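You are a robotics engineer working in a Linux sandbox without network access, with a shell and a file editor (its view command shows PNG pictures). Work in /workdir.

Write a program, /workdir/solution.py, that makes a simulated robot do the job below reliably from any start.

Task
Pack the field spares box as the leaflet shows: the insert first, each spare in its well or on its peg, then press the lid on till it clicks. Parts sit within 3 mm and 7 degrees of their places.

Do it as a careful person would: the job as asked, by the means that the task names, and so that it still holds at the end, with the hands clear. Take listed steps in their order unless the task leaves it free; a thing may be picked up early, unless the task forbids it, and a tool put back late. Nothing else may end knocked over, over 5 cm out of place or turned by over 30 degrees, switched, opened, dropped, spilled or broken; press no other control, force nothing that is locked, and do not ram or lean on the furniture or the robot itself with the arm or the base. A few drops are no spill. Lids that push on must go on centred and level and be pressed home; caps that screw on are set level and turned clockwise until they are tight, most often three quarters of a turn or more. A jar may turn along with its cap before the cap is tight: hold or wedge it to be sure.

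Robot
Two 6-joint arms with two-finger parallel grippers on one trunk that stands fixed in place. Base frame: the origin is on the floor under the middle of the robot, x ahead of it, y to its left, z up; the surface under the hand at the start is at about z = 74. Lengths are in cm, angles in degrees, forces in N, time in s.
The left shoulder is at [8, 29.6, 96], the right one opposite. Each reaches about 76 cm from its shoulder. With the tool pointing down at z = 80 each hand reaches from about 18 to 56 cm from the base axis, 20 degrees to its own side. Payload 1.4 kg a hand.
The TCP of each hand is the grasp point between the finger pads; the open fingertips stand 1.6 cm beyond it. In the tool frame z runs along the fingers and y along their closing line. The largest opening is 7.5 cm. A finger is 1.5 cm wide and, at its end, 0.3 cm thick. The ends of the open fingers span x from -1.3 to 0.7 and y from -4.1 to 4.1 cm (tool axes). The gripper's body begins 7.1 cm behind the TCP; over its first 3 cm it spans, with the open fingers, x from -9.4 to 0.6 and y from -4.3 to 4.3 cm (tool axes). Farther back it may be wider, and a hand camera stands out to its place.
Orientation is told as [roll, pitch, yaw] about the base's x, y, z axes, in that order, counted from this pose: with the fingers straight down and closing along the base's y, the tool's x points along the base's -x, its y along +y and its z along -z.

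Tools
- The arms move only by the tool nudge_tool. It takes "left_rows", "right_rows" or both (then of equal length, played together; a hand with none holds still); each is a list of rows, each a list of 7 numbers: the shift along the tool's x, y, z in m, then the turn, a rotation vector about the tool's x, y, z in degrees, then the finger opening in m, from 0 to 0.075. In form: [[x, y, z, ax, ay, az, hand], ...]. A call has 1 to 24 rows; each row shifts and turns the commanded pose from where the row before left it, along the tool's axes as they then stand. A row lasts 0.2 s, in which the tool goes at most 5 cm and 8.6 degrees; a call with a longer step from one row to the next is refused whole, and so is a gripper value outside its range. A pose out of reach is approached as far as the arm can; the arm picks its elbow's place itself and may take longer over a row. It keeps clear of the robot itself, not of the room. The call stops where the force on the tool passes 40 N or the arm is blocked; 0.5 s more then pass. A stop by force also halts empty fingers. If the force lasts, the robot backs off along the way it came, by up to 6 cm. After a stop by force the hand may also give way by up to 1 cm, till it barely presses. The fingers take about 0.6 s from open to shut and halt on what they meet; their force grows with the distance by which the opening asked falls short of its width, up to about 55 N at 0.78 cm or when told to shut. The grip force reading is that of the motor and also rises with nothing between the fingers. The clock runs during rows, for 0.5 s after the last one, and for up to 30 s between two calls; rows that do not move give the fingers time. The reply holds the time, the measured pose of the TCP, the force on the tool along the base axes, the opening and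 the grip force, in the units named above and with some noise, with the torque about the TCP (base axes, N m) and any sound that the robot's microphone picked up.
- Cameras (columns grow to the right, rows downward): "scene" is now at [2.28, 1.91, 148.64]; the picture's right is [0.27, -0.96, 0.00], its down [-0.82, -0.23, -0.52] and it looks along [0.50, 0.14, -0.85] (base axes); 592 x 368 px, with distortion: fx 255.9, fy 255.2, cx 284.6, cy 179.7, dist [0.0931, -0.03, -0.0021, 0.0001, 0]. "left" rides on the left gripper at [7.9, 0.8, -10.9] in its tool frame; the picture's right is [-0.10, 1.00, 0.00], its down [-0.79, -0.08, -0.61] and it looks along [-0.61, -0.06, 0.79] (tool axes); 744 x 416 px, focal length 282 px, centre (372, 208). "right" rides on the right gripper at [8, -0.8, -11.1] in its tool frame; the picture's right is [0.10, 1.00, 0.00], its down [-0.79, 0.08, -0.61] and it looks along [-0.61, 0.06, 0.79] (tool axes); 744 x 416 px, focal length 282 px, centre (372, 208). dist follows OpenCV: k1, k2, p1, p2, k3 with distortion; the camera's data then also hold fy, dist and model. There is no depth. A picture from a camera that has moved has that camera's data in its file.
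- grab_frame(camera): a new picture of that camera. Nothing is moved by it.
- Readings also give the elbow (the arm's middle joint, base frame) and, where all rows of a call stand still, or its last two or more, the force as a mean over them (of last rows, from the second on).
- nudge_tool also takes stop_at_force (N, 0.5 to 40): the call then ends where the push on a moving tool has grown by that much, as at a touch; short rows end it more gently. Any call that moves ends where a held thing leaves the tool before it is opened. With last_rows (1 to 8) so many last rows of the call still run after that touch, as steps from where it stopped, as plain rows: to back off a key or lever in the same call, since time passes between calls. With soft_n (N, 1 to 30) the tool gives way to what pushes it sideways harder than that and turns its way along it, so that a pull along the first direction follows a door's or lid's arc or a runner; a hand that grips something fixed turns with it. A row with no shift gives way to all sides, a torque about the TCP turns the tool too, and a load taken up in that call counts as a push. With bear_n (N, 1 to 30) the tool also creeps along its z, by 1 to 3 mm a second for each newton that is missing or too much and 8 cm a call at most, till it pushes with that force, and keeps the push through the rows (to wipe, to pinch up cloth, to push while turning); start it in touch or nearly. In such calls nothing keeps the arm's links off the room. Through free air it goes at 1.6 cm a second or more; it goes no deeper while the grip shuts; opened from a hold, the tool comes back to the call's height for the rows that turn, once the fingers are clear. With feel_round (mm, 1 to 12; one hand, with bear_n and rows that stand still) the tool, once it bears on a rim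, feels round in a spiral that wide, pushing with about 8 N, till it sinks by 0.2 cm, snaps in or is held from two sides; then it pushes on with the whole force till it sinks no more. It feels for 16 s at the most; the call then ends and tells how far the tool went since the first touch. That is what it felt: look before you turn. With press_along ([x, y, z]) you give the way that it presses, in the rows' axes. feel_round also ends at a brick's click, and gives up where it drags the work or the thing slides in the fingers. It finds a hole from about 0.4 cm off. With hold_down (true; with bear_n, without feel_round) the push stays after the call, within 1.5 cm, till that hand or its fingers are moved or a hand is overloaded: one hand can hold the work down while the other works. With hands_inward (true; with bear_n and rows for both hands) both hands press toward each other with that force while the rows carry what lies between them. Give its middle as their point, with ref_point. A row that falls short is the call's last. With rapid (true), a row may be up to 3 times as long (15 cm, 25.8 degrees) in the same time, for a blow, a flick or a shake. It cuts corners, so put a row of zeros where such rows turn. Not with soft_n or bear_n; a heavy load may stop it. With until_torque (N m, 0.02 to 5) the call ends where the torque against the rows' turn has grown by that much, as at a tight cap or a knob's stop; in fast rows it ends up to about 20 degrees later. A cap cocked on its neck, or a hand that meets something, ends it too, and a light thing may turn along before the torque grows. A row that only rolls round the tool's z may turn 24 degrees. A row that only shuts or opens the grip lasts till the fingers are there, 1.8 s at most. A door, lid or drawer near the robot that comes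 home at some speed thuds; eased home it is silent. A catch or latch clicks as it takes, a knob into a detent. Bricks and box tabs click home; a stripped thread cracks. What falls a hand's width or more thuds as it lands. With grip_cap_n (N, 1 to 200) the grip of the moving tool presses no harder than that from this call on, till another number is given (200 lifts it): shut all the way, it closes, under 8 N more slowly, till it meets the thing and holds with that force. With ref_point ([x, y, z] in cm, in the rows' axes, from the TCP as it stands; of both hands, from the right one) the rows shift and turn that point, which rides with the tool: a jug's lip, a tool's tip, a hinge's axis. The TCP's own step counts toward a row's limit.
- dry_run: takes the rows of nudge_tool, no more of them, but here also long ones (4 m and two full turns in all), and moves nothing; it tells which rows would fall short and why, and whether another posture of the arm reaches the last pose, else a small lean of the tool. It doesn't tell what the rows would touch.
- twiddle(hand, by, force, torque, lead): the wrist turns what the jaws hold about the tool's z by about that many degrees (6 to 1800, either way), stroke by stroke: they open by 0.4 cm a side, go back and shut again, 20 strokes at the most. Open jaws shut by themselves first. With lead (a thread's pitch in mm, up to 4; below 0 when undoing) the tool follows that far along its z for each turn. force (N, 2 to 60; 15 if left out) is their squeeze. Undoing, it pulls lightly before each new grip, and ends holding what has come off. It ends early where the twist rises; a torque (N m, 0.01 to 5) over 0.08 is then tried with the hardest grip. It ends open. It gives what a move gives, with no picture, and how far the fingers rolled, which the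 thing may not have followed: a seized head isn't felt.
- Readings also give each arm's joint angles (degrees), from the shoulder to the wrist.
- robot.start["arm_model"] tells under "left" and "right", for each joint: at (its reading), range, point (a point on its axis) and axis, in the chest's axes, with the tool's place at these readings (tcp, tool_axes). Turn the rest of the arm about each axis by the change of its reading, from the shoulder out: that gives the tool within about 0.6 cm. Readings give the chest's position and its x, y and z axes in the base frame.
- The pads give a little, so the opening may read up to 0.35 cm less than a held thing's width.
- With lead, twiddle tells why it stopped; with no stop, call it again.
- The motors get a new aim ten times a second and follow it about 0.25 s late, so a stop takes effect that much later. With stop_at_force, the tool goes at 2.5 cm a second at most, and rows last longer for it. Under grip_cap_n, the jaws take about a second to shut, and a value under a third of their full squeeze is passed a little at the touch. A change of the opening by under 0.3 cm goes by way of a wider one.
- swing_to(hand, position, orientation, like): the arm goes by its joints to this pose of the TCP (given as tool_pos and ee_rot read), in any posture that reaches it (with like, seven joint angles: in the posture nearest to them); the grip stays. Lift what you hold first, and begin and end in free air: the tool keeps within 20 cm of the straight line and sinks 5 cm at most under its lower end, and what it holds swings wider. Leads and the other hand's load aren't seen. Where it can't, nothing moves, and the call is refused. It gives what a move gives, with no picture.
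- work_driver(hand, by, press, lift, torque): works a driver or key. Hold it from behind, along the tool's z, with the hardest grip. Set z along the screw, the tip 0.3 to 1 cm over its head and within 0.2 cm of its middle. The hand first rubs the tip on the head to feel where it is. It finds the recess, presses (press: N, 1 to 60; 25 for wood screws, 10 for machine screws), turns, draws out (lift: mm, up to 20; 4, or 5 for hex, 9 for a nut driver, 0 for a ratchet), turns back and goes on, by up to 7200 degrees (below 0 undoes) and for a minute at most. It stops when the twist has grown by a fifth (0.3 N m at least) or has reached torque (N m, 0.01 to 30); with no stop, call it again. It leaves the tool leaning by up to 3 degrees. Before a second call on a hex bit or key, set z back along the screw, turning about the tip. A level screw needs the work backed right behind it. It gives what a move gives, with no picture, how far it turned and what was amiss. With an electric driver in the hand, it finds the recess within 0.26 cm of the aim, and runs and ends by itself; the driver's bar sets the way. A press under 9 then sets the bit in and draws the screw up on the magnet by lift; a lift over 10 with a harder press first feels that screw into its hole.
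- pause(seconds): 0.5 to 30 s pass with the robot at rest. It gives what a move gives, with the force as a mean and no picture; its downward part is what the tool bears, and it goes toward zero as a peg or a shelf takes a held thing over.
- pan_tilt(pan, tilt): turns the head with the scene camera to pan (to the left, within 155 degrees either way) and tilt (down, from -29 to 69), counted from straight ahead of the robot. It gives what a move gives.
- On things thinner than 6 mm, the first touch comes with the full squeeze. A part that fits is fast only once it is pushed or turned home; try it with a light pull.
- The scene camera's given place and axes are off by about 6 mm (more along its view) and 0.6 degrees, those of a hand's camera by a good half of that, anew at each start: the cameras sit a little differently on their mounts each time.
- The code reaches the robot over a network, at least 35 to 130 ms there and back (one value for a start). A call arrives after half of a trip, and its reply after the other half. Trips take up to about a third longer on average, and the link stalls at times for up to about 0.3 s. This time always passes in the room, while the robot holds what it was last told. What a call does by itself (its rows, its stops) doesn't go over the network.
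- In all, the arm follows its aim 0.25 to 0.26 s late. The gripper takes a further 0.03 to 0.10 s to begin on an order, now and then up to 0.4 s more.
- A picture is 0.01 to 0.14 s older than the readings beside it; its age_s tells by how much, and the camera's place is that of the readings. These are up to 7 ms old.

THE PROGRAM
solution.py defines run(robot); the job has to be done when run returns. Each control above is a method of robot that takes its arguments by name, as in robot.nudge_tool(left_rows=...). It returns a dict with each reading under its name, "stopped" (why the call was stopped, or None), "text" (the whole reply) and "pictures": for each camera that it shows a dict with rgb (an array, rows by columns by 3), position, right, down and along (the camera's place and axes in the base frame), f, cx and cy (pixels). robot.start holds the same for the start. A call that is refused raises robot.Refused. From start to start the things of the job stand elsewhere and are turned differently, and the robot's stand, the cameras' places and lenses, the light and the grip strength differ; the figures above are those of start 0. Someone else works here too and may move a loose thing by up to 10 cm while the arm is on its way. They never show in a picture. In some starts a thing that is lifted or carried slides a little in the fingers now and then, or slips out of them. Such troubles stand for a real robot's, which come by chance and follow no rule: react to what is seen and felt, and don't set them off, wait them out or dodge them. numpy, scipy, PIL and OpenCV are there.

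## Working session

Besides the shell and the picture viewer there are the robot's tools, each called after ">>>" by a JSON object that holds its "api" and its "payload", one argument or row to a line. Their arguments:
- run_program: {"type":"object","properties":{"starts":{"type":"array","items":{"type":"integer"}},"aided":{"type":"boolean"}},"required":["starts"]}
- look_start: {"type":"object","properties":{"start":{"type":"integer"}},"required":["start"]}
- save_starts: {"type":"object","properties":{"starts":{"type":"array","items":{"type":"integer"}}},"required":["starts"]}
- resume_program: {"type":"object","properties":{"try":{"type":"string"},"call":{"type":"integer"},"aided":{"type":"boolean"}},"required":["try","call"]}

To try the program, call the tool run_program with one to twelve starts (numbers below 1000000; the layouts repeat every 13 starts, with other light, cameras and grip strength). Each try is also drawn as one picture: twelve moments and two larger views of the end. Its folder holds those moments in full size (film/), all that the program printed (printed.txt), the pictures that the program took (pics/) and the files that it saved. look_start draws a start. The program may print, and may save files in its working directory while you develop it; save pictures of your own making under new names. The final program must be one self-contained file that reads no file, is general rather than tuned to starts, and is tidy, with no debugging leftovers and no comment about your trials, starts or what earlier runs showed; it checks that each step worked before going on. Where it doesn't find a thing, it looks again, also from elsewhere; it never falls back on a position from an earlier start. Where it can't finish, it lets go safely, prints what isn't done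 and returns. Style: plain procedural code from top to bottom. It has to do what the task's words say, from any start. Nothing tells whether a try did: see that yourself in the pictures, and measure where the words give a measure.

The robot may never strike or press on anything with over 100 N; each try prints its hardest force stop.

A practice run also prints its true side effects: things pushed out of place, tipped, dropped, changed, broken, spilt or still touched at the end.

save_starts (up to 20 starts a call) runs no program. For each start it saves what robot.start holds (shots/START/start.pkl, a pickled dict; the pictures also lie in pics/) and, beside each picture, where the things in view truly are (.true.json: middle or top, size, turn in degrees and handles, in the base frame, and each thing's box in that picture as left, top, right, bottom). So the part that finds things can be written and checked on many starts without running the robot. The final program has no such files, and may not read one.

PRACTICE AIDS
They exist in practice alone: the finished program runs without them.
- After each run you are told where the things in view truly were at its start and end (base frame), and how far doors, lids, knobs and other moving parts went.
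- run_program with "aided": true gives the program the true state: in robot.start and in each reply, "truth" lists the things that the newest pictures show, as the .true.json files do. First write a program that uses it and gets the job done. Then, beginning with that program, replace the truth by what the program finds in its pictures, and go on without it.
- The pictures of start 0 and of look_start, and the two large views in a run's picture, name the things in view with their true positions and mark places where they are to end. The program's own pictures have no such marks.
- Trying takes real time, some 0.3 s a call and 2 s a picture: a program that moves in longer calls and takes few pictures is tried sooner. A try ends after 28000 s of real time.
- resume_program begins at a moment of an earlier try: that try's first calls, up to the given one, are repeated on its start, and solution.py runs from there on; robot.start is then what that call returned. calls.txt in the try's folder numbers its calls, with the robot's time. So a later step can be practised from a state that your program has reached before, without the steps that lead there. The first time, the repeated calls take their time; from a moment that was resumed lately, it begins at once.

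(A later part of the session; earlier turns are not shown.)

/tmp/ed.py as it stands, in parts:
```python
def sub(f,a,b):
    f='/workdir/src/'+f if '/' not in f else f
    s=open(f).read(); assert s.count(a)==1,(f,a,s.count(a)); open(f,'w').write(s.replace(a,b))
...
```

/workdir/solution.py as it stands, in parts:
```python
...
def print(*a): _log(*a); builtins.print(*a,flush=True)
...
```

```bash
cd /workdir && cat src/f_finding.py
```

```text
# ---------------------------------------------------------------- searching a picture for things

LARGE = ['insert', 'lid', 'box', 'lid tray', 'picking tray']
SPARES = ['pot', 'oil', 'reel', 'primer', 'filter 1', 'filter 2', 'nut 1', 'nut 2', 'sprocket']
BENCH = (48, 5), (24, 60)
LEAST_RATING = {'picking tray': 0.6, 'box': 0.9, 'nut': 1.15, 'lying nut': 1.22, 'lying sprocket': 1.3}
# Things are sought from this far ahead of the trunk's axis to this far from an arm's foot.
NEAREST, FARTHEST = 19, 76


def kind_of(name):
    return name.rstrip(' 12')


def grid(centre, half, step):
    """Points a step apart on a level rectangle."""
    xs, ys = (c + step * np.arange(-round(h / step), round(h / step) + 1) for c, h in zip(centre, half))
    return np.dstack(np.meshgrid(xs, ys)).reshape(-1, 2)


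def covers(name, point, margin=0.0):
    """Whether a point lies over a known thing's footprint."""
    if name not in things():
        return False
    inside = carry(inverse(where(name)), np.r_[point[:2], TABLE])
    return (np.abs(inside[:2]) < FRAMES[name]['model']['size'][:2] / 2 + margin).all()


def ground(kind, point):
    """The height at which a thing of this kind would stand there."""
    if kind == 'box' or kind.endswith('tray'):
        return TABLE
    if kind not in LARGE and covers('insert', point):
        return where('insert')[2, 3] + INSERT['top']
    on_tray = covers('lid tray', point) or covers('picking tray', point)
    return TABLE + TRAY_FLOOR * (on_tray or (kind in LARGE and 'lid tray' not in things()))


def rests(kind, step, lying):
    """The poses in which a thing may rest on the origin, about a step apart at its rim."""
    model, pose = MODELS[kind], np.eye(4)
    if lying:
        pose = shift(z=model['size'][0] / 2) @ turn('y', 90) @ turn('z', 90) @ shift(*-model['middle'])
    whole = 360 if lying else model['symmetry']
    count = int(np.radians(whole) * model['radius'] / step / 1.5) + 1
    return [turn('z', whole * k / count) @ pose for k in range(count)]


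def guesses(shot, kind, area, lying):
    """Poses within an area (centre and half sizes) where the picture has a thing's colours and outline, best first."""
    model, camera = MODELS[kind], where(shot['camera'])
    tile, blur, farthest = (10, 2, 150) if kind in LARGE else (5, 1, 48)
    found, jitter = [], np.array([0.5, 0.5, 0, 0, 0, 0.75 / model['radius']])
    for spot in grid(*area, tile):
        spot = np.r_[spot, ground(kind, spot)]
        seen = inverse(camera) @ shift(*spot)
        if not in_picture(shot, seen[:3, 3], -20) or seen[2, 3] > farthest:
            continue
        step = 2 * blur * seen[2, 3] / shot['focal'][0]
        steps = np.pad(grid((0, 0), (tile / 2, tile / 2), step), ((0, 0), (0, 4)))
        for rest in rests(kind, step, lying):
            view = outlook(shot, [(model, rest)], seen, most=100)
            colours = colour_scores(shot, view, seen, steps[:, :3])
            if view['share'] < 0.5 or colours.max() < 0.25:
                break
            likely = np.nonzero(colours > colours.max() - 0.35)[0]
            scores = edge_scores(shot, view, seen, steps[likely], blur) + 0.15 * colours[likely]
            if scores.max() > 0.25:
                best = np.repeat(likely[np.argsort(-scores)[:6]], 30)
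                finer = steps[best] + STATE['random'].uniform(-step, step, (len(best), 6)) * jitter
                scores = edge_scores(shot, view, seen, finer, blur - 1) + 0.15 * colours[best]
                found.append((scores.max(), shift(*spot) @ as_pose(finer[scores.argmax()]) @ rest, spot[2]))
    for _, pose, level in sorted(found, key=lambda entry: -entry[0]):
        ray = pose[:3, 3] - camera[:3, 3]
        yield shift(*ray / ray[2] * (ground(kind, pose[:3, 3]) - level)) @ pose


def is_free(kind, pose):
    """Whether no known thing is where this one would be."""
    middle = carry(pose, MODELS[kind]['middle'])
    for name in things():
        other = FRAMES[name]['model']
        if name in LARGE:
            packing = name != 'lid' and kind not in LARGE and FRAMES['insert']['parent'] == 'box'
            taken = name.endswith('tray') == kind.endswith('tray') and covers(name, middle, 0.5) and not packing
        else:
            gap = np.linalg.norm(carry(where(name), other['middle']) - middle)
            taken = kind not in LARGE and gap < 0.45 * (other['size'][0] + MODELS[kind]['size'][0])
        if taken:
            return False
    return True


def worth_taking(pose, leniency):
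    """Whether a place is within the arms' reach. One that no hand could get at counts only in a lenient search."""
    x, y, _ = place = pose[:3, 3]
    vain = not leniency and any(np.linalg.norm(place - other) < 2.5 for other in STATE['vain places'])
    return x > NEAREST and np.hypot(x - 6, abs(y) - 30) < FARTHEST and not vain


def rating(result):
    return result['edge_match'] + result['colour_match'] / 2 if result else 0


def nipple_shows(shot, pose):
    """Whether a filter's nipple stands out from what is beside it; nothing else tells a fallen one's ends apart."""
    axis = carry(pose, np.outer(np.linspace(3.15, 3.55, 5), [0, 0, 1]))
    aside = 0.5 * unit(np.cross(pose[:3, 2], axis))
    left, middle, right = sample(shot['image'], project(shot, np.array([axis - aside, axis, axis + aside])))
    return np.linalg.norm([middle - left, middle - right], axis=2).min(0).mean() > 22


def candidates(shot, kind, area, lying):
    """A few different guesses at a thing, each fitted to the picture and rated."""
    model, camera, tried, rated = MODELS[kind], inverse(where(shot['camera'])), [], []
    for pose in guesses(shot, kind, area, lying):
        if len(tried) == 6:
            break
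        apart = [as_step(inverse(other) @ pose) for other in tried]
        if is_free(kind, pose) and all(np.linalg.norm(step[:3]) > 0.3 * model['radius']
                                       or (kind != 'nut' and np.linalg.norm(step[3:]) > 1) for step in apart):
            tried.append(pose)
            spread_of_guess = (0.6, 0.2, 0.3, 3) if kind in LARGE else (0.15, 0.1, 5 * lying, 8)
            cov = doubt(*spread_of_guess, room_axes(pose))
            result = fit(shot, [(model, np.eye(4))], camera @ pose, cov, scenery(shot))
            plain = result and result['share'] > (0.75 if lying else 0.5)
            if plain and not (lying and kind == 'filter' and not nipple_shows(shot, result['pose'])):
                rated.append(dict(result, kind=kind, guess=pose, rating=rating(result)))
    return rated


def take_up(shot, name, candidate):
    """Enters a thing that has been found into the estimate."""
    kind, pose = candidate['kind'], candidate['guess']
    set_frame(name, None, pose, doubt(3, 0.04, 0.1 if lean(pose) < 45 else 5, 15, room_axes(pose)),
              model=MODELS[kind], kind=kind, lost=False)
    learn(between(shot['camera'], name)[1], candidate['information'], candidate['pull'])
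    shot['status'][name] = 'seen'


def search(shot, names, area=BENCH, lying=False, leniency=0.0):
    """Searches a picture for those of these things that are lost and takes up the ones it is sure of."""
    lost = [name for name in names if is_lost(name)]
    kinds = sorted(set(map(kind_of, lost))) if shot['aimed'] else []
    rated = [candidate for kind in kinds for candidate in candidates(shot, kind, area, lying)]
    for candidate in sorted(rated, key=lambda candidate: -candidate['rating']):
        kind = candidate['kind']
        wanted = [name for name in lost if kind_of(name) == kind and is_lost(name)]
        sure = candidate['rating'] > LEAST_RATING.get('lying ' * lying + kind, 1.0) - leniency
        if wanted and sure and is_free(kind, candidate['guess']) and worth_taking(candidate['guess'], leniency):
            take_up(shot, wanted[0], candidate)
```

```bash
cd /workdir && cat src/h_plan.py
```

```text
# ---------------------------------------------------------------- choosing grips
# A grip is told by its yaw and tilt in the thing's axes. A spare that lies on its side is
# stood up by a steep tilt, or is first taken at a still larger tilt and laid down elsewhere.

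TILTS = (0, 8, -8, 16, 24, 30, 36, 42, 47, 51, 53, 55, 57, 59, 61, -36, -40, -44)
TURNING_TILTS = (90, -90, -65, 110, 125, 140)
# Styles of grip: yaw, width, height of the fingertips above the thing's foot, and cost.
# The higher grips keep the hand's camera off the table at the end of the arm's reach.
GRIPS = {'pot': [(0, 3.6, 1.45, 0), (0, 3.6, 2.1, 3)], 'oil': [(0, 2.55, 1.45, 0), (0, 2.55, 1.9, 3)],
         'reel': [(0, 4.2, 1.45, 0), (0, 4.2, 2.0, 3)], 'primer': [(0, 2.15, 0.85, 0), (0, 2.0, 1.45, 8)],
         'filter': [(0, 1.5, 1.45, 0), (0, 1.5, 2.0, 3)], 'nut': [(0, 1.8, 0.45, 0), (0, 1.8, 0.9, 5)],
         'sprocket': [(0, 3.3, 0.4, 0), (0, 3.3, 0.7, 5)], 'lid': [(0, 1.35, 1.3, 1), (90, 6.0, 1.3, 0)],
         'insert': [(0, 0.95, 2.0, 1), (180, 0.95, 2.0, 1), (90, 3.35, 2.0, 0), (270, 3.35, 2.0, 0)]}
# A spare that lies across the arm's reach is taken by its two ends.
BY_THE_ENDS = {kind: (0, length, length / 2 - 0.57, 4)
               for kind, length in dict(pot=3.2, oil=4.0, reel=3.1, filter=3.7, nut=1.6).items()}
RELEASE = 0.7
# The hand's camera and the far end of the gripper's body (tool axes).
BULGES = np.array([[8, 0, -11, 1], [-9.4, 0, -9, 1]])
# The wrist and these bulges stay this far ahead of the trunk's axis.
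WRIST_BERTH, BULGE_BERTH = 24, 20
# The primer is held by its hard base, so it is let go this far above the floor of its well.
DROP = {'primer': 0.55}


@functools.lru_cache(maxsize=None)
def hand_points(hand, opening):
    """Spheres (centre and radius, tool axes) that outline the fingers, with a margin behind them,
    the gripper and its camera."""
    depths = np.r_[np.arange(1.55, -3, -0.35), np.arange(-3.3, -7.2, -0.75)]
    _, back, front, thick = (np.interp(-depths, -np.array(FINGER)[:, 0], column) for column in np.array(FINGER).T)
    back -= 0.4 * (depths < 0)
    points = [[x, side * (opening / 2 + y), z, 0]
              for z, x0, x1, y1 in zip(depths, back, front, thick) for side in (1, -1)
              for x, y in [(x0, 0), (x1, 0)] + [(x, y1) for x in np.linspace(x0, x1, int((x1 - x0) / 0.8) + 2)]]
    points += [[x, y * half, z, 0.5] for x in np.linspace(-8.9, 0.2, 7) for y in np.linspace(-1, 1, 6)
               for z, half in ((-7.6, 3.9), (-9.6, 3.9), (-11.5, 5))]
    camera = [[x, 0.8 * SIDE[hand], z, radius] for x, z, radius in ((8, -11, 1.4), (9, -12.2, 1.2), (5, -13, 1.4))]
    return np.array(points + camera + [[-9.4, y, -8.1, 1.7] for y in (-2.5, 0, 2.5)] + [[-4.4, 0, -15, 5]])


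def all_but(name):
    """The models of all other things, each with its pose."""
    return [(FRAMES[other]['model'], where(other)) for other in things() if other != name]


def solids_near(centre, placed):
    """The solids (planes in the room's axes) of these placed models near a point, and last the table."""
    solids = []
    for model, pose in placed:
        normals = model['planes'][..., :3] @ pose[:3, :3].T
        planes = np.tile([0.0, 0.0, 0.0, -99.0], (len(normals), 16, 1))
        planes[:, :normals.shape[1]] = np.dstack([normals, model['planes'][..., 3] - normals @ pose[:3, 3]])
        solids.append(planes[(planes @ np.r_[centre, 1]).max(1) < 18])
    return np.vstack(solids + [np.tile([0.0, 0.0, 1.0, -TABLE], (1, 16, 1))]).astype(np.float32)


def clearance(spheres, poses, solids, floor=-np.inf):
    """The least distance between the solids and the spheres at any of these poses, lifted to the floor if below it."""
    centres = np.vstack([carry(pose, spheres[:, :3]) for pose in poses])
    radii = np.tile(spheres[:, 3], len(poses))
    centres[:, 2] = np.maximum(centres[:, 2], floor)
    low = centres[:, 2] - radii < TRAVEL_HEIGHT - 1
    points = np.c_[centres[low], np.ones(low.sum())].astype(np.float32)
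    distances = np.tensordot(solids, points, (2, 1)).max(1).min(0, initial=9)
    return (distances - radii[low]).min(initial=9)


def site(kind, pose, placed):
    """What the hand has to mind when it is on a thing at this pose among these placed models."""
    centre = pose[:3, 3]
    farthest = np.vstack([centre] + [carry(at, model['creases'][:, :3]) for model, at in placed]).max(0)
    return dict(kind=kind, pose=pose, solids=solids_near(centre, placed), surveyed=farthest[:2] + [4, 1.5],
                own=solids_near(centre, [(MODELS[kind], pose)])[:-1], known={})


@functools.lru_cache(maxsize=None)
def grips_on(kind, style, tilt):
    """The tool's poses in a thing's axes for a style of grip, all round the thing, and their yaws."""
    lowest = (np.array([[0.72, 1.55], [-0.43, 1.55]]) - PAD[::2]) @ [np.sin(np.radians(tilt)), np.cos(np.radians(tilt))]
    pads = 0, INSERT['rib'][1] * (kind == 'insert'), style[2] + lowest.max()
    yaws = style[0] + np.arange(0, 360, MODELS[kind]['symmetry'] if kind in LARGE else 5 if 45 < tilt < 90 else 15)
    roll = turn('z', 90 * (style == BY_THE_ENDS.get(kind)))
    return np.array([tool_pose(pads, yaw, tilt) @ roll @ shift(*-PAD) for yaw in yaws]), yaws


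def above(hand, poses, height):
    """One pose or many, raised by this height; from 6 cm on they are also drawn in toward the shoulder."""
    poses = poses.copy()
    poses[..., :2, 3] -= unit(poses[..., :2, 3] - [6, 30 * SIDE[hand]]) * max(0, height - 6) * 0.6
    poses[..., 2, 3] += height
    return poses


def overhead(hand, tool, pose):
    """The tool pose from which the hand comes down on a thing at this pose."""
    return above(hand, tool, TRAVEL_HEIGHT + 0.3 - pose[2, 3])


def posture_costs(hand, tools, place):
    """How awkward it is for the arm to come down to each of these tool poses; infinite if it cannot."""
    poses = np.array([tools, above(hand, tools, 3), overhead(hand, tools, place['pose'])])
    angles = angles_for(hand, poses)
    off_trunk = np.minimum(poses[-1, :, 0] @ np.r_[WRIST, 1] - WRIST_BERTH,
                           (tools[:, 0] @ BULGES.T).min(1) - BULGE_BERTH)
    room = room_to_limits(angles).min(0)
    straightness = (62 / (angles[:2, :, 2].mean(0) - np.degrees(FOREARM_BEND))) ** 2 - 1
    cramped = 2 * (1 - room / 14).clip(0) ** 2 + (angles[0, :, 5] / 110) ** 2
    costs = cramped + straightness.clip(0) + (4 - off_trunk).clip(0)
    level = (tools[:, 2, 2] < -0.45) & (np.abs(tools[:, 2, 1]) < (0.5 if place['kind'] in LARGE else 0.14))
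    return np.where((room > 2.5) & (off_trunk > 0) & level, costs, np.inf)


def crowding_cost(hand, tool, openings, place):
    """How closely the hand passes other things on its way down to this tool pose; infinite if blocked."""
    spheres = hand_points(hand, openings[0])
    least = clearance(spheres, [tool], place['solids'])
    if least < -0.15 or clearance(spheres, [tool], place['own']) < 0.05:
        return np.inf
    floor = carry(tool, PAD)[2] + 0.2
    gap = min(clearance(spheres, [above(hand, tool, height) for height in (0, 1.2, 3)], place['solids'], floor),
              clearance(hand_points(hand, openings[1]), [tool], place['solids'], floor))
    if gap < -0.3:
        return np.inf
    centres = carry(tool, spheres[:, :3])
    unknown = (centres[:, :2] + spheres[:, 3:] - place['surveyed'])[centres[:, 2] - spheres[:, 3] < TABLE + 13]
    brushing = max(0.05 - least, -0.05 - gap)
    return 9 * max(0, 1 - gap / 0.8) ** 2 + (brushing > 0) * (30 + 100 * brushing) + unknown.max(initial=0)


def best_approach(place, hand, style, tilt, spare):
    """The cheapest way to have the hand on a thing with this much opening to spare: cost and grip."""
    kind, key = place['kind'], (hand, style, tilt, spare)
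    openings = min(OPEN, style[1] + spare), style[1]
    if key not in place['known']:
        (grips, yaws), best = grips_on(kind, style, tilt), (np.inf, None)
        costs = posture_costs(hand, place['pose'] @ grips, place)
        if kind == 'nut' and spare != RELEASE:
            costs += (((yaws + 30) % 60 - 30) / 15) ** 2
        for k in np.argsort(costs):
            if costs[k] + 0.2 < best[0]:
                cost = costs[k] + crowding_cost(hand, place['pose'] @ grips[k], openings, place)
                best = min(best, (cost, grips[k]), key=lambda option: option[0])
        place['known'][key] = best
    return place['known'][key]


def leaning_cost(tilt, fine):
    """Fine work wants an upright tool."""
    return (max(tilt, -2 * tilt) / 18) ** 2 if fine else (tilt / 45) ** 2


def plan_move(source, target, fine, failed=(), limit=np.inf):
    """The best hand and grip to carry a thing from one site to another, at a cost below the limit.
    Ways that have failed cost more."""
    best, kind = dict(cost=np.inf), source['kind']
    grips = list(itertools.product(GRIPS[kind], TILTS))
    if lean(target['pose']) > 45:
        grips += [(GRIPS[kind][0], tilt) for tilt in TURNING_TILTS]
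        grips += [(BY_THE_ENDS[kind], tilt) for tilt in (90, -90) if kind in BY_THE_ENDS]
    for (style, tilt), hand, spare in itertools.product(grips, SIDE, (2.2, 1.0)):
        cost = style[3] + leaning_cost(tilt, fine) + 3 * failed.count((hand, tilt)) + (spare < 2)
        ends = [(source, hand, style, tilt, spare), (target, hand, style, tilt, RELEASE)]
        for end in ends[::-1] if fine else ends:
            cost += best_approach(*end)[0] if cost < limit else 0
        if cost < limit:
            (_, pick), (_, place), limit = best_approach(*ends[0]), best_approach(*ends[1]), cost
            best = dict(cost=cost, hand=hand, tilt=tilt, style=style, pick=pick,
                        width=style[1], opening=min(OPEN, style[1] + spare),
                        source=source['pose'], target=target['pose'] @ place @ inverse(pick))
    return best


def free_sites(name, lying=False):
    """Free places on the table in front of the robot where a thing could be put down, the roomiest first."""
    kind, placed = FRAMES[name]['kind'], all_but(name)
    model, found = MODELS[kind], []
    outline = np.c_[model['creases'][:, :3], np.zeros(len(model['creases']))]
    turns = range(0, 360, 45) if lying or name in LARGE else [0]
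    for spot, yaw in itertools.product(grid((38, 0), (10, 20), 5), turns):
        pose = shift(*spot, TABLE) @ turn('z', yaw) @ rests(kind, 9, lying)[0]
        if is_free(kind, pose) and not any(covers(other, spot, 2) for other in LARGE if other != name):
            gap = clearance(outline, [pose], solids_near(pose[:3, 3], placed)[:-1])
            if gap > 2 and yaw < (model['symmetry'] or 360) + 360 * lying:
                found.append((min(gap, 7) - np.linalg.norm(spot - [39, 0]) / 8, pose))
    return [site(kind, pose, placed) for _, pose in sorted(found, key=lambda entry: -entry[0])[:24]]


def plan_by_way_of_table(name, source, target, failed, limit):
    """The first leg of a way that puts the thing down in between to take it anew, with the cost of all legs."""
    best = dict(cost=np.inf)
    for count, stop in enumerate(free_sites(name)):
        first = plan_move(source, stop, False, failed, limit - 3)
        if first['cost'] < np.inf:
            cost = first['cost'] + 3 + plan_move(stop, target, True, (), limit - 3 - first['cost'])['cost']
            if cost < limit:
                best, limit = dict(first, cost=cost), cost
        if count > limit:
            break
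    return best


def plan_turning_over(name, source, failed):
    """A move that lays a fallen spare down where it can be stood up."""
    upright = free_sites(name)[:6]
    for stop in free_sites(name, lying=True):
        first = plan_move(source, stop, False, failed)
        if first['cost'] < np.inf and min(plan_move(stop, last, False)['cost'] for last in upright) < 12:
            return first
    return dict(cost=np.inf)


def seat_of(name):
    """The frame that a thing belongs in, its foot's pose when let go there, and how deep it is then in."""
    if name == 'insert':
        return 'box', shift(z=INSERT['foot']), BOX['height'] - INSERT['foot']
    if name == 'lid':
        return 'box', shift(z=BOX['height'] - LID['plug']), LID['plug']
    kind, x, y, _ = SEATS[SPARES.index(name)]
    if kind in ON_PEG:
        return 'insert', shift(x, y, INSERT['top']), INSERT['peg'] - INSERT['top']
    foot = INSERT['well'] + DROP.get(kind, 0)
    return 'insert', shift(x, y, foot), INSERT['top'] - foot


def is_packed(name):
    """Whether a thing is in its seat; a spare must also stand upright on the floor of it."""
    parent, seat, _ = seat_of(name)
    if is_lost(name) or FRAMES[name]['parent'] != parent:
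        return False
    pose = FRAMES[name]['pose']
    return name in LARGE or (lean(pose) < 5.5 and pose[2, 3] + DROP.get(name, 0) < seat[2, 3] + 0.3)


def packing_cost(insert_pose):
    """How awkward it will be to reach all the seats of an insert at this pose."""
    placed, total = [(MODELS['box'], where('box')), (MODELS['insert'], insert_pose)], 0
    for name in SPARES:
        seat = site(kind_of(name), insert_pose @ seat_of(name)[1], placed)
        best = 40
        for tilt, hand in itertools.product(TILTS, SIDE):
            if leaning_cost(tilt, True) < best:
                cost, _ = best_approach(seat, hand, GRIPS[seat['kind']][0], tilt, RELEASE)
                best = min(best, leaning_cost(tilt, True) + cost)
        placed.append((MODELS[seat['kind']], seat['pose']))
        total += best
    return total


def plan_next(name, failed):
    """The next move that brings a thing toward its seat. Its goal is given in the frame it will rest in."""
    kind, (parent, seat, _) = FRAMES[name]['kind'], seat_of(name)
    source, ways = site(kind, where(name), all_but(name)), []
    for yaw in (0, 180) if name == 'insert' else [0]:
        target = site(kind, where(parent) @ seat @ turn('z', yaw), all_but(name))
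        later = packing_cost(target['pose']) if name == 'insert' else 0
        direct = plan_move(source, target, True, failed)
        ways.append((direct['cost'] + later, direct, parent))
        if direct['cost'] > 8:
            detour = plan_by_way_of_table(name, source, target, failed, direct['cost'])
            ways.append((detour['cost'] + later, detour, None))
    cost, plan, parent = min(ways, key=lambda way: way[0])
    if cost == np.inf and lean(source['pose']) > 45:
        plan, parent = plan_turning_over(name, source, failed), None
    if plan['cost'] == np.inf:
        STATE['vain places'].append(source['pose'][:3, 3])
        lose(name)
        raise Setback('no hand can get at it')
    return dict(plan, parent=parent, goal=inverse(where(parent)) @ plan['target'])


def plan_putting_aside(name, plan):
    """The plan for a thing that is already in the hand, changed so that it ends on a free place."""
    kind, ways = FRAMES[name]['kind'], []
    stops = free_sites(name)[:10] + free_sites(name, lying=True)[:10 * (plan['tilt'] in TURNING_TILTS)]
    back = site(kind, plan['source'], all_but(name))
    for rank, stop in enumerate([back] + stops if name in LARGE and is_free(kind, back['pose']) else stops + [back]):
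        cost, place = best_approach(stop, plan['hand'], plan['style'], plan['tilt'], RELEASE)
        if cost < np.inf:
            ways.append((cost + rank / 2, stop['pose'] @ place @ inverse(plan['pick'])))
    return dict(plan, parent=None, goal=min(ways, key=lambda way: way[0])[1] if ways else plan['source'])
```

```bash
cd /workdir && cat src/k_job.py
```

```text
# ---------------------------------------------------------------- the job

ORDER = ['insert', *SPARES, 'lid']
FIRST_VIEWS = [(38, -15), (58, -15), (58, 18), (38, 18)]
MORE_VIEWS = [(28, 25), (48, 32), (66, 25), (66, 4), (48, 4), (28, 4),
              (28, -10), (28, -25), (48, -30), (66, -22), (66, -6)]
AROUND = np.array([(0, 0), (7, 0), (-7, 0), (0, 9), (0, -9)])


def look_at(robot, spot):
    """Looks at a spot of the bench with the nearer hand's camera."""
    hand = 'left' if spot[1] > 0 else 'right'
    spot = np.clip(spot, (26, -50), (68, 55))
    azimuth = np.degrees(np.arctan2(spot[1] - 30 * SIDE[hand], spot[0] - 6))
    poses = [tool_pose((*spot, TABLE), azimuth, tilt) @ shift(1.4, 0, -17) for tilt in range(8, 50, 8)]
    make_way(robot, hand)
    ARMS[hand]['opening'] = OPEN
    travel(robot, hand, next((pose for pose in poses if room_to_limits(angles_for(hand, pose)) > 5), poses[-1]))
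    return look(robot, hand)


def overview(robot, pan=12, tilt=56):
    """Looks at the whole bench with the hands out of the way."""
    for hand in SIDE:
        park(robot, hand)
    take_reply(robot.pan_tilt(pan=pan, tilt=tilt))
    return look(robot, 'scene')


def find_large_things(robot):
    for pan, tilt in ((12, 56), (22, 52), (2, 60)):
        if any(map(is_lost, ('insert', 'lid', 'box'))):
            shot = overview(robot, pan, tilt)
            for names in (['insert'], ['lid', 'box'], ['picking tray']):
                search(shot, names)
    if is_lost('lid tray') and not is_lost('insert') and not is_lost('lid'):
        middle = (where('insert')[:2, 3] + where('lid')[:2, 3]) / 2
        pose = shift(*middle, TABLE) @ turn('z', heading(where('insert')))
        set_frame('lid tray', None, pose, doubt(0.5, 0.02, 0.1, 2), model=MODELS['lid tray'], kind='lid tray')


def find_moved_box(shot):
    """Finds the box, with what is in it, within a hand's width of where it was."""
    names, wide = ['box'] + [name for name in ORDER if is_packed(name)], doubt(5, 0.02, 0.1, 15)
    best = max((fit_frames(shot, names, wide) for _ in range(8)), key=rating)
    if rating(best) > max(0.75, rating(fit_frames(shot, names)) + 0.1):
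        loosen('box', wide)
        learn(best['slope'], best['information'], best['pull'])


def sits_there(shot, name):
    """Whether a picture plainly shows a thing where its frame is, or nearly there."""
    exact, nearly = fit_frames(shot, [name]), fit_frames(shot, [name], slack(name))
    if name in LARGE:
        return rating(nearly) > 1
    return any(result and result['share'] > 0.5 and result['edge_match'] > least and colours_agree(result, name)
               for result, least in ((exact, 0.55), (nearly, 0.7)))


def find_in_seat(shot, name):
    """Sees whether a lost thing that was on its way to its seat sits there after all."""
    parent, seat, _ = seat_of(name)
    if is_lost(name) and not is_lost(parent) and (name in LARGE or is_packed('insert')):
        last, seat = FRAMES[name]['pose'], seat @ shift(z=-DROP.get(name, 0))
        if name == 'insert' and (inverse(where(parent)) @ last)[0, 0] < 0:
            seat = seat @ turn('z', 180)
        cov = doubt(0.06, 0.1, 0.5, 0.5) if name in LARGE else doubt(0.04, 0.05, 1, 20)
        set_frame(name, parent, seat, cov, lost=False)
        if not sits_there(shot, name) or follow(shot, name) != 'seen':
            FRAMES[name].update(parent=None, pose=last, lost=True)


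def find(robot, names):
    """Looks from one place after another until these things are known, first around where they last were."""
    for leniency in (0, 0.12):
        find_large_things(robot)
        near = [where(name)[:2, 3] + step for name in names if name in FRAMES and is_lost(name) for step in AROUND]
        for spot in near + (MORE_VIEWS + FIRST_VIEWS):
            if not any(map(is_lost, names)):
                return
            shot = look_at(robot, spot)
            for name in STATE['offered']:
                find_in_seat(shot, name)
            search(shot, [name for name in LARGE if name != 'lid tray'])
            for lying in (False, True):
                search(shot, SPARES, (spot, (15, 25)), lying, leniency)
        if any(map(is_lost, names)):
            for name in ORDER + ['box'] * (not any(map(is_packed, ORDER))):
                if not is_lost(name) and not is_packed(name):
                    lose(name)


def survey(robot):
    find_large_things(robot)
    for spot in FIRST_VIEWS:
        search(look_at(robot, spot), SPARES)
    STATE['surveyed'] = True
    find(robot, ['box', *ORDER])


def check_contents(robot):
    """Sees the insert and every spare in its seat before the lid goes on."""
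    unseen = ORDER[:-1]
    for step in AROUND:
        status = look_at(robot, where('box')[:2, 3] + step)['status']
        unseen = [name for name in unseen if status.get(name) != 'seen']
        if not unseen:
            break
    for name in set(unseen) & set(SPARES):
        lose(name)
    amiss = [name for name in ORDER[:-1] if name in unseen or not is_packed(name)]
    if amiss:
        raise Setback('not seen to sit right: ' + ', '.join(amiss))


def empty_hands(robot):
    """After a setback: takes the hands up, puts down what is still held and sees where the box now is."""
    for hand, arm in ARMS.items():
        restate_command(robot, hand)
        if arm['opening'] > 0 or arm['width'] < 0.4 or not held_by(hand):
            for name in held_by(hand):
                lose(name)
            let_go(robot, hand, max(arm['opening'], arm['width'] + RELEASE))
    for name in held_by('left') + held_by('right'):
        plan = STATE['plan']
        if look(robot, plan['hand'])['status'].get(plan['parent']) == 'missing':
            find_moved_box(overview(robot))
        set_down(robot, name, plan_putting_aside(name, plan))
    if not is_lost('box'):
        find_moved_box(overview(robot))


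def advance(robot, name, failed):
    """Takes a thing one move nearer to being packed."""
    if name == 'lid' and not covers('box', where('lid')[:3, 3]):
        check_contents(robot)
    if not is_packed(name):
        plan = STATE['plan'] = plan_next(name, failed)
        note('plan', name, plan)  # DEV
        pick_up(robot, name, plan)
        checkpoint('held')  # DEV
        (put_in if plan['parent'] else set_down)(robot, name, plan)
        checkpoint('done')  # DEV
    elif name == 'lid':
        press_lid(robot)


def pack(robot):
    """Packs the things in the leaflet's order, going back to any that is no longer in its seat."""
    failed, troubled = {name: [] for name in ORDER}, False
    for _ in range(80):
        name = 'lid' if is_packed('lid') else next(name for name in ORDER if not is_packed(name))
        if STATE['lid home'] or len(failed[name]) > 7:
            return
        try:
            if troubled:
                empty_hands(robot)
            STATE['plan'], troubled = None, False
            if not STATE['surveyed']:
                survey(robot)
                checkpoint('surveyed')  # DEV
            find(robot, ['box', name])
            if is_lost('box') or is_lost(name):
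                return
            advance(robot, name, failed[name])
        except (Setback, robot.Refused) as trouble:
            print(f'Setback with the {name}: {trouble}')
            failed[name].append(STATE['plan'] and (STATE['plan']['hand'], STATE['plan']['tilt']))
            troubled = True


def withdraw(robot):
    """Puts down what is still held and takes both hands clear."""
    for _ in range(3):
        try:
            if held_by('left') + held_by('right'):
                empty_hands(robot)
            for hand in SIDE:
                park(robot, hand)
            return
        except (Setback, robot.Refused) as trouble:
            print(f'Setback while taking the hands clear: {trouble}')


def run(robot):
    STATE.update({'plan': None, 'offered': [], 'vain places': [], 'surveyed': False, 'lid home': False})
    begin_estimate(robot.start)
    begin_motion(robot)
    pack(robot)
    withdraw(robot)
    left_over = [name for name in ORDER if not is_packed(name)]
    if left_over:
        print('Not packed: ' + ', '.join(left_over))
    print('The lid has clicked home.' if STATE['lid home'] else 'The lid is not pressed home.')
```

```bash
cd /workdir && export OMP_NUM_THREADS=1 OPENBLAS_NUM_THREADS=1 && python3 - <<'P'
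exec(open('/tmp/ed.py').read())
sub('f_finding.py',"np.linalg.norm(place - other) < 2.5 for","np.linalg.norm(place - other) < 5 for")
P
tools/clean.sh solution.py && python3 -c "import solution; print('ok')" && awk 'length>120' solution.py | wc -l && grep -n -i "DEV\b\|truth\|say(\|note(\|checkpoint\|open(\|pickle\|trial\|start [0-9]\|imwrite\|\.save" solution.py; python3 -m pyflakes solution.py 2>&1 | head; grep -n "print(" solution.py; cp solution.py tools/solution_039.py
```

```text
2038 solution.py
ok
0
python3.13: No module named pyflakes
2011:            print(f'Setback with the {name}: {trouble}')
2026:            print(f'Setback while taking the hands clear: {trouble}')
2037:        print('Not packed: ' + ', '.join(left_over))
2038:    print('The lid has clicked home.' if STATE['lid home'] else 'The lid is not pressed home.')
```

>>> {"api": "run_program", "payload": {
  "starts": [133,134,135,136,137,138,139,140,141,142],
  "aided": false
}}

```text
start 133: the program ran to its end; ended at 1202 s after 953 calls; force stops 0; side effects: none; picture: runs/039_start133/film.png
truly, at the start (base frame, cm): field spares box middle [44.5, 17.0, 76.9], turned 37.0 degrees; moulded insert middle [49.9, 44.7, 76.4], turned -93.0 degrees; starter cord reel middle [34.8, -12.0, 75.5], turned -99.0 degrees; fuel filter middle [55.2, -21.8, 75.8], turned 55.0 degrees; fuel filter middle [57.1, -13.0, 76.2], turned 79.0 degrees; mixing oil shot middle [46.3, -10.4, 76.4], turned -52.0 degrees; gear grease pot middle [68.0, 11.9, 75.6], turned -155.0 degrees; fuel primer middle [67.1, -23.7, 75.5], turned 60.0 degrees; rim sprocket middle [38.9, -1.7, 74.6], turned 167.0 degrees; long cover nut middle [49.3, -22.8, 74.8], turned -55.0 degrees; long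 cover nut middle [47.7, -28.8, 74.8], turned -59.0 degrees; spares box lid middle [63.8, 44.0, 75.7], turned -93.0 degrees; picking tray middle [54.5, -7.5, 74.6], turned -90.0 degrees
truly, at the end (base frame, cm): field spares box middle [44.9, 17.4, 76.9], turned 37.0 degrees; spares box lid middle [44.9, 17.4, 80.6], turned -143.0 degrees; lid tray middle [56.9, 44.3, 74.6], turned -93.0 degrees; orange t-shirt middle [53.1, 67.4, 77.6], its own corners (two of the hem, then the upper outer ends) [[45.3, 72.0, 74.6], [62.2, 72.7, 74.7], [58.3, 68.7, 74.6], [50.5, 66.8, 74.5]], the middle of its top edge [61.9, 64.0, 75.7], 18% lying open
Setback with the lid: not seen to sit right: primer
The lid has clicked home.

start 134: the program ran to its end; ended at 1070 s after 919 calls; force stops 0; side effects: none; picture: runs/039_start134/film.png
truly, at the start (base frame, cm): field spares box middle [41.3, 28.7, 76.9], turned -161.0 degrees; moulded insert middle [50.7, 55.2, 76.4], turned -91.0 degrees; starter cord reel middle [66.2, 30.6, 75.5], turned 57.0 degrees; fuel filter middle [46.3, 14.8, 75.8], turned -88.0 degrees; mixing oil shot middle [39.0, 11.2, 76.0], turned -148.0 degrees; gear grease pot middle [60.3, 18.4, 75.6], turned 160.0 degrees; fuel primer middle [71.0, 2.0, 75.5], turned 83.0 degrees; rim sprocket middle [54.0, -12.9, 74.6], turned -5.0 degrees; long cover nut middle [33.9, 4.0, 74.8], turned 94.0 degrees; long cover nut middle [40.0, 2.0, 74.8], turned 40.0 degrees; spares box lid middle [64.6, 55.0, 75.7], turned -91.0 degrees; picking tray middle [54.5, 2.5, 74.6], turned -90.0 degrees; lid tray middle [57.7, 55.1, 74.6], turned -91.0 degrees
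truly, at the end (base frame, cm): field spares box middle [41.1, 28.6, 76.9], turned -161.0 degrees; spares box lid middle [41.1, 28.6, 80.6], turned -161.0 degrees; lid tray middle [57.7, 55.1, 74.6], turned -91.0 degrees
The lid has clicked home.

start 135: the program ran to its end; ended at 1014 s after 811 calls; force stops 0; side effects: none; picture: runs/039_start135/film.png
truly, at the start (base frame, cm): field spares box middle [38.7, 17.2, 76.9], turned 32.0 degrees; moulded insert middle [50.0, 43.3, 76.4], turned -94.0 degrees; starter cord reel middle [49.8, -22.5, 75.5], turned 124.0 degrees; fuel filter middle [54.2, 11.9, 75.8], turned -134.0 degrees; fuel filter middle [46.5, -10.9, 76.2], turned 21.0 degrees; mixing oil shot middle [58.7, 5.1, 76.0], turned 38.0 degrees; gear grease pot middle [33.0, 2.3, 75.6], turned 180.0 degrees; fuel primer middle [51.6, -8.2, 75.9], turned 22.0 degrees; rim sprocket middle [67.1, 8.6, 74.6], turned -28.0 degrees; long cover nut middle [68.8, -17.8, 74.8], turned -168.0 degrees; long cover nut middle [44.0, -21.4, 74.8], turned -8.0 degrees; spares box lid middle [63.8, 42.4, 75.7], turned -94.0 degrees; lid tray middle [57.0, 42.8, 74.6], turned -94.0 degrees; picking tray middle [54.5, -7.5, 74.6], turned -90.0 degrees
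truly, at the end (base frame, cm): field spares box middle [38.6, 17.1, 76.9], turned 31.0 degrees; spares box lid middle [38.6, 17.1, 80.6], turned -149.0 degrees; lid tray middle [57.0, 42.8, 74.6], turned -94.0 degrees; orange t-shirt middle [53.1, 67.4, 77.6], its own corners (two of the hem, then the upper outer ends) [[45.3, 72.0, 74.6], [62.2, 72.7, 74.7], [58.3, 68.7, 74.6], [50.5, 66.8, 74.5]], the middle of its top edge [61.9, 64.0, 75.7], 18% lying open
The lid has clicked home.

start 136: the program ran to its end; ended at 1386 s after 1276 calls; force stops 0; side effects: none; picture: runs/039_start136/film.png
truly, at the start (base frame, cm): field spares box middle [58.3, 22.2, 76.9], turned 1.0 degrees; moulded insert middle [50.0, 51.9, 76.4], turned -91.0 degrees; starter cord reel middle [45.5, -20.5, 75.5], turned -110.0 degrees; fuel filter middle [59.7, 32.5, 75.8], turned -84.0 degrees; fuel filter middle [41.7, 23.3, 75.8], turned 16.0 degrees; mixing oil shot middle [38.4, 19.0, 76.0], turned -96.0 degrees; gear grease pot middle [35.2, -7.6, 75.6], turned 92.0 degrees; fuel primer middle [50.4, 11.0, 75.5], turned 97.0 degrees; rim sprocket middle [39.1, 0.9, 74.6], turned -163.0 degrees; long cover nut middle [44.9, 18.6, 74.8], turned -33.0 degrees; long cover nut middle [42.3, 11.9, 74.8], turned 81.0 degrees; spares box lid middle [63.9, 51.6, 75.7], turned -91.0 degrees; picking tray middle [54.5, -2.5, 74.6], turned -90.0 degrees
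truly, at the end (base frame, cm): field spares box middle [58.5, 21.9, 76.9], turned 1.0 degrees; spares box lid middle [58.5, 21.9, 80.6], turned -179.0 degrees; lid tray middle [57.0, 51.8, 74.6], turned -91.0 degrees; orange t-shirt middle [53.1, 72.4, 77.6], its own corners (two of the hem, then the upper outer ends) [[45.3, 77.0, 74.6], [62.2, 77.7, 74.7], [58.3, 73.7, 74.6], [50.5, 71.8, 74.5]], the middle of its top edge [62.0, 68.9, 75.7], 18% lying open
Setback with the pot: it is not where it was
Setback with the pot: stopped in row 1 (left hand): the held thing left the tool; the commanded pose is now the measured one
The lid has clicked home.

start 137: the program ran to its end; ended at 1146 s after 929 calls; force stops 0; side effects: none; picture: runs/039_start137/film.png
truly, at the start (base frame, cm): field spares box middle [54.8, 23.4, 76.9], turned 163.0 degrees; moulded insert middle [50.1, 46.5, 76.4], turned -90.0 degrees; starter cord reel middle [50.7, -0.1, 75.9], turned 113.0 degrees; fuel filter middle [70.5, 6.1, 75.8], turned -133.0 degrees; fuel filter middle [26.4, -16.5, 75.8], turned -172.0 degrees; mixing oil shot middle [60.8, -15.0, 76.4], turned -102.0 degrees; gear grease pot middle [43.4, -26.4, 75.6], turned 169.0 degrees; fuel primer middle [67.7, -3.1, 75.5], turned 134.0 degrees; rim sprocket middle [36.0, -11.7, 74.6], turned 21.0 degrees; long cover nut middle [43.8, 7.1, 74.8], turned -108.0 degrees; long cover nut middle [39.3, 13.6, 74.8], turned 110.0 degrees; spares box lid middle [64.0, 46.4, 75.7], turned -90.0 degrees; picking tray middle [54.5, -7.5, 74.6], turned -90.0 degrees; lid tray middle [57.1, 46.4, 74.6], turned -90.0 degrees
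truly, at the end (base frame, cm): field spares box middle [54.8, 23.5, 76.9], turned 163.0 degrees; spares box lid middle [54.8, 23.5, 80.6], turned -17.0 degrees; lid tray middle [57.1, 46.4, 74.6], turned -90.0 degrees; orange t-shirt middle [53.1, 67.4, 77.6], its own corners (two of the hem, then the upper outer ends) [[45.3, 72.0, 74.6], [62.2, 72.7, 74.7], [58.3, 68.7, 74.6], [50.5, 66.8, 74.5]], the middle of its top edge [61.9, 64.0, 75.7], 18% lying open
The lid has clicked home.

start 138: the program ran to its end; ended at 1034 s after 834 calls; force stops 0; side effects: none; picture: runs/039_start138/film.png
truly, at the start (base frame, cm): field spares box middle [53.0, 9.2, 76.9], turned -88.0 degrees; moulded insert middle [49.5, 35.0, 76.4], turned -88.0 degrees; starter cord reel middle [67.8, -33.1, 75.5], turned -19.0 degrees; fuel filter middle [64.7, 17.8, 75.8], turned 59.0 degrees; fuel filter middle [35.5, -25.0, 75.8], turned -133.0 degrees; mixing oil shot middle [46.6, -20.6, 76.4], turned 56.0 degrees; gear grease pot middle [66.9, 0.9, 75.6], turned -45.0 degrees; fuel primer middle [37.8, 6.6, 75.5], turned -70.0 degrees; rim sprocket middle [38.7, -15.8, 74.6], turned 56.0 degrees; long cover nut middle [40.1, -7.2, 74.8], turned 75.0 degrees; long cover nut middle [41.6, -3.3, 74.8], turned 15.0 degrees; spares box lid middle [63.4, 35.4, 75.7], turned -88.0 degrees; picking tray middle [54.5, -17.5, 74.6], turned -90.0 degrees; lid tray middle [56.5, 35.2, 74.6], turned -88.0 degrees
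truly, at the end (base frame, cm): field spares box middle [53.1, 8.9, 76.9], turned -88.0 degrees; spares box lid middle [53.1, 8.9, 80.6], turned -88.0 degrees; orange t-shirt middle [53.1, 57.4, 77.6], its own corners (two of the hem, then the upper outer ends) [[45.3, 62.0, 74.6], [62.2, 62.7, 74.7], [58.3, 58.7, 74.6], [50.5, 56.8, 74.5]], the middle of its top edge [62.0, 53.9, 75.7], 18% lying open; red hand towel middle [23.4, 80.7, 76.2], its own corners [[29.5, 93.9, 74.7], [19.3, 94.0, 74.7], [18.4, 67.8, 74.7], [29.3, 67.8, 74.7]], 36% lying open; cloth basket middle [28.5, 80.8, 76.0], turned -180.0 degrees; yellow duster middle [33.3, 80.8, 75.4], its own corners [[38.9, 92.6, 74.5], [28.2, 92.6, 76.0], [27.0, 69.5, 76.0], [38.4, 69.3, 74.5]], 38% lying open; t-shirt basket middle [53.0, 66.2, 77.0], turned 180.0 degrees; lid tray middle [56.5, 35.2, 74.6], turned -88.0 degrees; green t-shirt middle [52.0, 72.9, 78.1], its own corners (two of the hem, then the upper outer ends) [[62.2, 72.9, 74.6], [49.0, 74.6, 74.6], [49.5, 67.3, 74.5], [55.6, 74.8, 76.4]], the middle of its top edge [59.5, 72.2, 76.3], 16% lying open
The lid has clicked home.

start 139: the program ran to its end; ended at 1282 s after 1093 calls; force stops 0; side effects: none; picture: runs/039_start139/film.png
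truly, at the start (base frame, cm): field spares box middle [50.0, 14.4, 76.9], turned 4.0 degrees; moulded insert middle [50.1, 42.9, 76.4], turned -94.0 degrees; starter cord reel middle [54.7, 0.3, 75.9], turned 130.0 degrees; fuel filter middle [51.9, 25.4, 75.8], turned 87.0 degrees; fuel filter middle [69.8, -21.7, 75.8], turned -59.0 degrees; mixing oil shot middle [69.6, -2.8, 76.0], turned -20.0 degrees; gear grease pot middle [49.0, -8.5, 76.0], turned 32.0 degrees; fuel primer middle [46.3, -23.4, 75.1], turned -139.0 degrees; rim sprocket middle [24.4, -13.2, 74.6], turned -35.0 degrees; long cover nut middle [37.6, 4.1, 74.8], turned -93.0 degrees; long cover nut middle [71.6, -8.0, 74.8], turned 110.0 degrees; spares box lid middle [64.0, 42.0, 75.7], turned -94.0 degrees; picking tray middle [54.5, -7.5, 74.6], turned -90.0 degrees
truly, at the end (base frame, cm): field spares box middle [50.2, 14.4, 76.9], turned 4.0 degrees; spares box lid middle [50.2, 14.4, 80.6], turned -176.0 degrees; orange t-shirt middle [53.1, 67.4, 77.6], its own corners (two of the hem, then the upper outer ends) [[45.3, 72.0, 74.6], [62.2, 72.7, 74.7], [58.3, 68.7, 74.6], [50.5, 66.8, 74.5]], the middle of its top edge [62.0, 63.9, 75.7], 18% lying open; lid tray middle [57.1, 42.5, 74.6], turned -94.0 degrees
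The lid has clicked home.

start 140: the program ran to its end; ended at 982 s after 839 calls; force stops 0; side effects: none; picture: runs/039_start140/film.png
truly, at the start (base frame, cm): field spares box middle [38.2, 10.2, 76.9], turned 176.0 degrees; moulded insert middle [50.7, 35.8, 76.4], turned -90.0 degrees; starter cord reel middle [51.2, -3.5, 75.5], turned -175.0 degrees; fuel filter middle [40.6, -7.3, 75.8], turned -149.0 degrees; fuel filter middle [64.2, 9.1, 75.8], turned -131.0 degrees; mixing oil shot middle [52.1, -34.7, 76.0], turned 62.0 degrees; gear grease pot middle [55.0, -18.7, 76.0], turned -157.0 degrees; fuel primer middle [42.1, -32.4, 75.5], turned -125.0 degrees; rim sprocket middle [61.9, 4.0, 74.6], turned -12.0 degrees; long cover nut middle [56.0, 18.3, 74.8], turned 165.0 degrees; long cover nut middle [57.6, 9.6, 74.8], turned 170.0 degrees; spares box lid middle [64.6, 36.0, 75.7], turned -90.0 degrees; lid tray middle [57.7, 35.9, 74.6], turned -90.0 degrees; picking tray middle [54.5, -17.5, 74.6], turned -90.0 degrees
truly, at the end (base frame, cm): field spares box middle [38.0, 10.1, 76.9], turned 177.0 degrees; spares box lid middle [38.0, 10.1, 80.6], turned 177.0 degrees; red hand towel middle [23.3, 80.7, 76.2], its own corners [[29.4, 93.9, 74.7], [19.2, 94.0, 74.7], [18.3, 67.8, 74.7], [29.3, 67.9, 74.7]], 36% lying open; orange t-shirt middle [53.1, 57.4, 77.6], its own corners (two of the hem, then the upper outer ends) [[45.3, 62.0, 74.6], [62.2, 62.7, 74.7], [58.3, 58.7, 74.6], [50.5, 56.8, 74.5]], the middle of its top edge [61.9, 54.0, 75.7], 18% lying open; cloth basket middle [28.5, 80.8, 76.0], turned -180.0 degrees; yellow duster middle [33.3, 80.8, 75.4], its own corners [[38.8, 92.6, 74.5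], [28.1, 92.7, 76.0], [27.0, 69.5, 76.0], [38.3, 69.4, 74.5]], 38% lying open; t-shirt basket middle [53.0, 66.2, 77.0], turned -180.0 degrees; green t-shirt middle [51.9, 72.9, 78.1], its own corners (two of the hem, then the upper outer ends) [[62.2, 72.9, 74.6], [48.9, 74.6, 74.6], [49.5, 67.4, 74.5], [55.5, 74.8, 76.4]], the middle of its top edge [59.4, 72.2, 76.3], 16% lying open; lid tray middle [57.7, 35.9, 74.6], turned -90.0 degrees
The lid has clicked home.

start 141: the program ran to its end; ended at 1261 s after 1039 calls; force stops 0; side effects: none; picture: runs/039_start141/film.png
truly, at the start (base frame, cm): field spares box middle [40.7, 14.1, 76.9], turned 102.0 degrees; moulded insert middle [50.2, 39.7, 76.4], turned -86.0 degrees; starter cord reel middle [48.5, -28.0, 75.5], turned -76.0 degrees; fuel filter middle [69.6, 2.8, 75.8], turned -65.0 degrees; fuel filter middle [58.1, 16.8, 75.8], turned 54.0 degrees; mixing oil shot middle [59.3, 6.5, 76.0], turned -39.0 degrees; gear grease pot middle [52.9, -13.1, 76.0], turned 104.0 degrees; fuel primer middle [71.5, -14.1, 75.5], turned -51.0 degrees; rim sprocket middle [51.7, -7.4, 75.0], turned -70.0 degrees; long cover nut middle [38.8, -21.2, 74.8], turned -25.0 degrees; long cover nut middle [39.6, -14.4, 74.8], turned -164.0 degrees; spares box lid middle [64.1, 40.7, 75.7], turned -86.0 degrees; picking tray middle [54.5, -12.5, 74.6], turned -90.0 degrees; orange t-shirt middle [53.1, 62.4, 77.6], its own corners (two of the hem, then the upper outer ends) [[45.3, 67.0, 74.6], [62.2, 67.7, 74.7], [58.3, 63.7, 74.6], [50.5, 61.8, 74.5]], the middle of its top edge [61.9, 59.0, 75.7], 18% lying open; lid tray middle [57.2, 40.2, 74.6], turned -86.0 degrees; t-shirt basket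 middle [53.0, 71.2, 77.0], turned -180.0 degrees
truly, at the end (base frame, cm): field spares box middle [40.5, 13.8, 76.9], turned 102.0 degrees; spares box lid middle [40.5, 13.8, 80.6], turned -78.0 degrees; orange t-shirt middle [53.1, 62.4, 77.6], its own corners (two of the hem, then the upper outer ends) [[45.3, 67.0, 74.6], [62.2, 67.7, 74.7], [58.3, 63.7, 74.6], [50.5, 61.8, 74.5]], the middle of its top edge [61.9, 59.0, 75.7], 18% lying open; lid tray middle [57.2, 40.2, 74.6], turned -86.0 degrees; cloth basket middle [28.5, 85.8, 76.0], turned -180.0 degrees; t-shirt basket middle [53.0, 71.2, 77.0], turned -180.0 degrees; yellow duster middle [33.3, 85.8, 75.4], its own corners [[38.8, 97.6, 74.5], [28.1, 97.7, 76.0], [27.0, 74.5, 76.0], [38.3, 74.4, 74.5]], 38% lying open
The lid has clicked home.

start 142: the program ran to its end; ended at 995 s after 899 calls; force stops 0; side effects: none; picture: runs/039_start142/film.png
truly, at the start (base frame, cm): field spares box middle [54.4, 26.1, 76.9], turned -89.0 degrees; moulded insert middle [50.4, 51.1, 76.4], turned -90.0 degrees; starter cord reel middle [67.2, 13.0, 75.5], turned 113.0 degrees; fuel filter middle [42.6, 27.5, 75.8], turned -111.0 degrees; fuel filter middle [42.4, 33.9, 75.8], turned -152.0 degrees; mixing oil shot middle [51.0, -1.6, 76.4], turned 178.0 degrees; gear grease pot middle [58.6, 5.7, 76.0], turned -126.0 degrees; fuel primer middle [45.2, 4.6, 75.9], turned 176.0 degrees; rim sprocket middle [70.8, -4.1, 74.6], turned 147.0 degrees; long cover nut middle [41.8, 1.0, 74.8], turned -82.0 degrees; long cover nut middle [36.7, 16.5, 74.8], turned 177.0 degrees; spares box lid middle [64.3, 51.1, 75.7], turned -90.0 degrees; lid tray middle [57.4, 51.1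, 74.6], turned -90.0 degrees; orange t-shirt middle [53.1, 72.4, 77.6], its own corners (two of the hem, then the upper outer ends) [[45.3, 77.0, 74.6], [62.2, 77.7, 74.7], [58.3, 73.7, 74.6], [50.5, 71.8, 74.5]], the middle of its top edge [61.9, 69.0, 75.7], 18% lying open
truly, at the end (base frame, cm): field spares box middle [54.6, 26.1, 76.9], turned -88.0 degrees; spares box lid middle [54.6, 26.1, 80.7], turned -88.0 degrees; lid tray middle [57.4, 51.1, 74.6], turned -90.0 degrees; orange t-shirt middle [53.1, 72.4, 77.6], its own corners (two of the hem, then the upper outer ends) [[45.3, 77.0, 74.6], [62.2, 77.7, 74.7], [58.3, 73.7, 74.6], [50.5, 71.8, 74.5]], the middle of its top edge [61.9, 69.0, 75.7], 18% lying open
The lid has clicked home.
```

```bash
cd /workdir && cat /tmp/t21.py && for s in 133 134 135 136 137 138 139 140 141 142; do echo $s $(ls runs/039_start$s/pics | grep -c png) $(ls runs/039_start$s/pics | tail -1); done; ls runs/039_start133 runs/039_start133/film; ls runs/039_start133/pics | tail -8; cmp solution.py tools/solution_039.py && echo same
```

```text
import sys,glob,json,os,cv2,numpy as np
sys.path.insert(0,'/workdir/tools'); from sheet import sheet
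run=sys.argv[1]; P=np.array(eval(sys.argv[2])); lo,hi=int(sys.argv[3]),int(sys.argv[4])
ims=[];lab=[]
for f in sorted(glob.glob(f'runs/{run}/pics/*.png')):
    n=int(os.path.basename(f).split('_')[0])
    if not lo<=n<=hi or 'scene' in f: continue
    j=json.load(open(f[:-4]+'.json')); d=P-j['position']; z=d@j['along']
    if z<3 or z>45: continue
    u,v=j['cx']+j['f']*(d@j['right'])/z, j['cy']+j['f']*(d@j['down'])/z
    if not(0<u<744 and 0<v<416): continue
    im=cv2.copyMakeBorder(cv2.imread(f),60,60,60,60,0); u,v=int(u),int(v)
    ims.append(im[v:v+120,u:u+120]); lab.append(f'{n} z{z:.0f}')
print(len(ims)); sheet(ims[:24],'view/a.png',cols=6,scale=2.4,labels=lab)
133 160 988_left.png
134 157 971_left.png
135 144 860_left.png
136 183 992_left.png
137 152 977_left.png
138 144 883_left.png
139 166 994_left.png
140 142 887_left.png
141 163 993_right.png
142 142 951_left.png
runs/039_start133:
calls.txt
film
film.png
pics
printed.txt
solution.py

runs/039_start133/film:
00_0s.png
01_58s.png
02_97s.png
03_154s.png
04_218s.png
05_303s.png
06_418s.png
07_575s.png
08_755s.png
09_930s.png
10_1053s.png
11_1202s.png
962_left.json
962_left.png
981_left.json
981_left.png
985_left.json
985_left.png
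988_left.json
988_left.png
same
```

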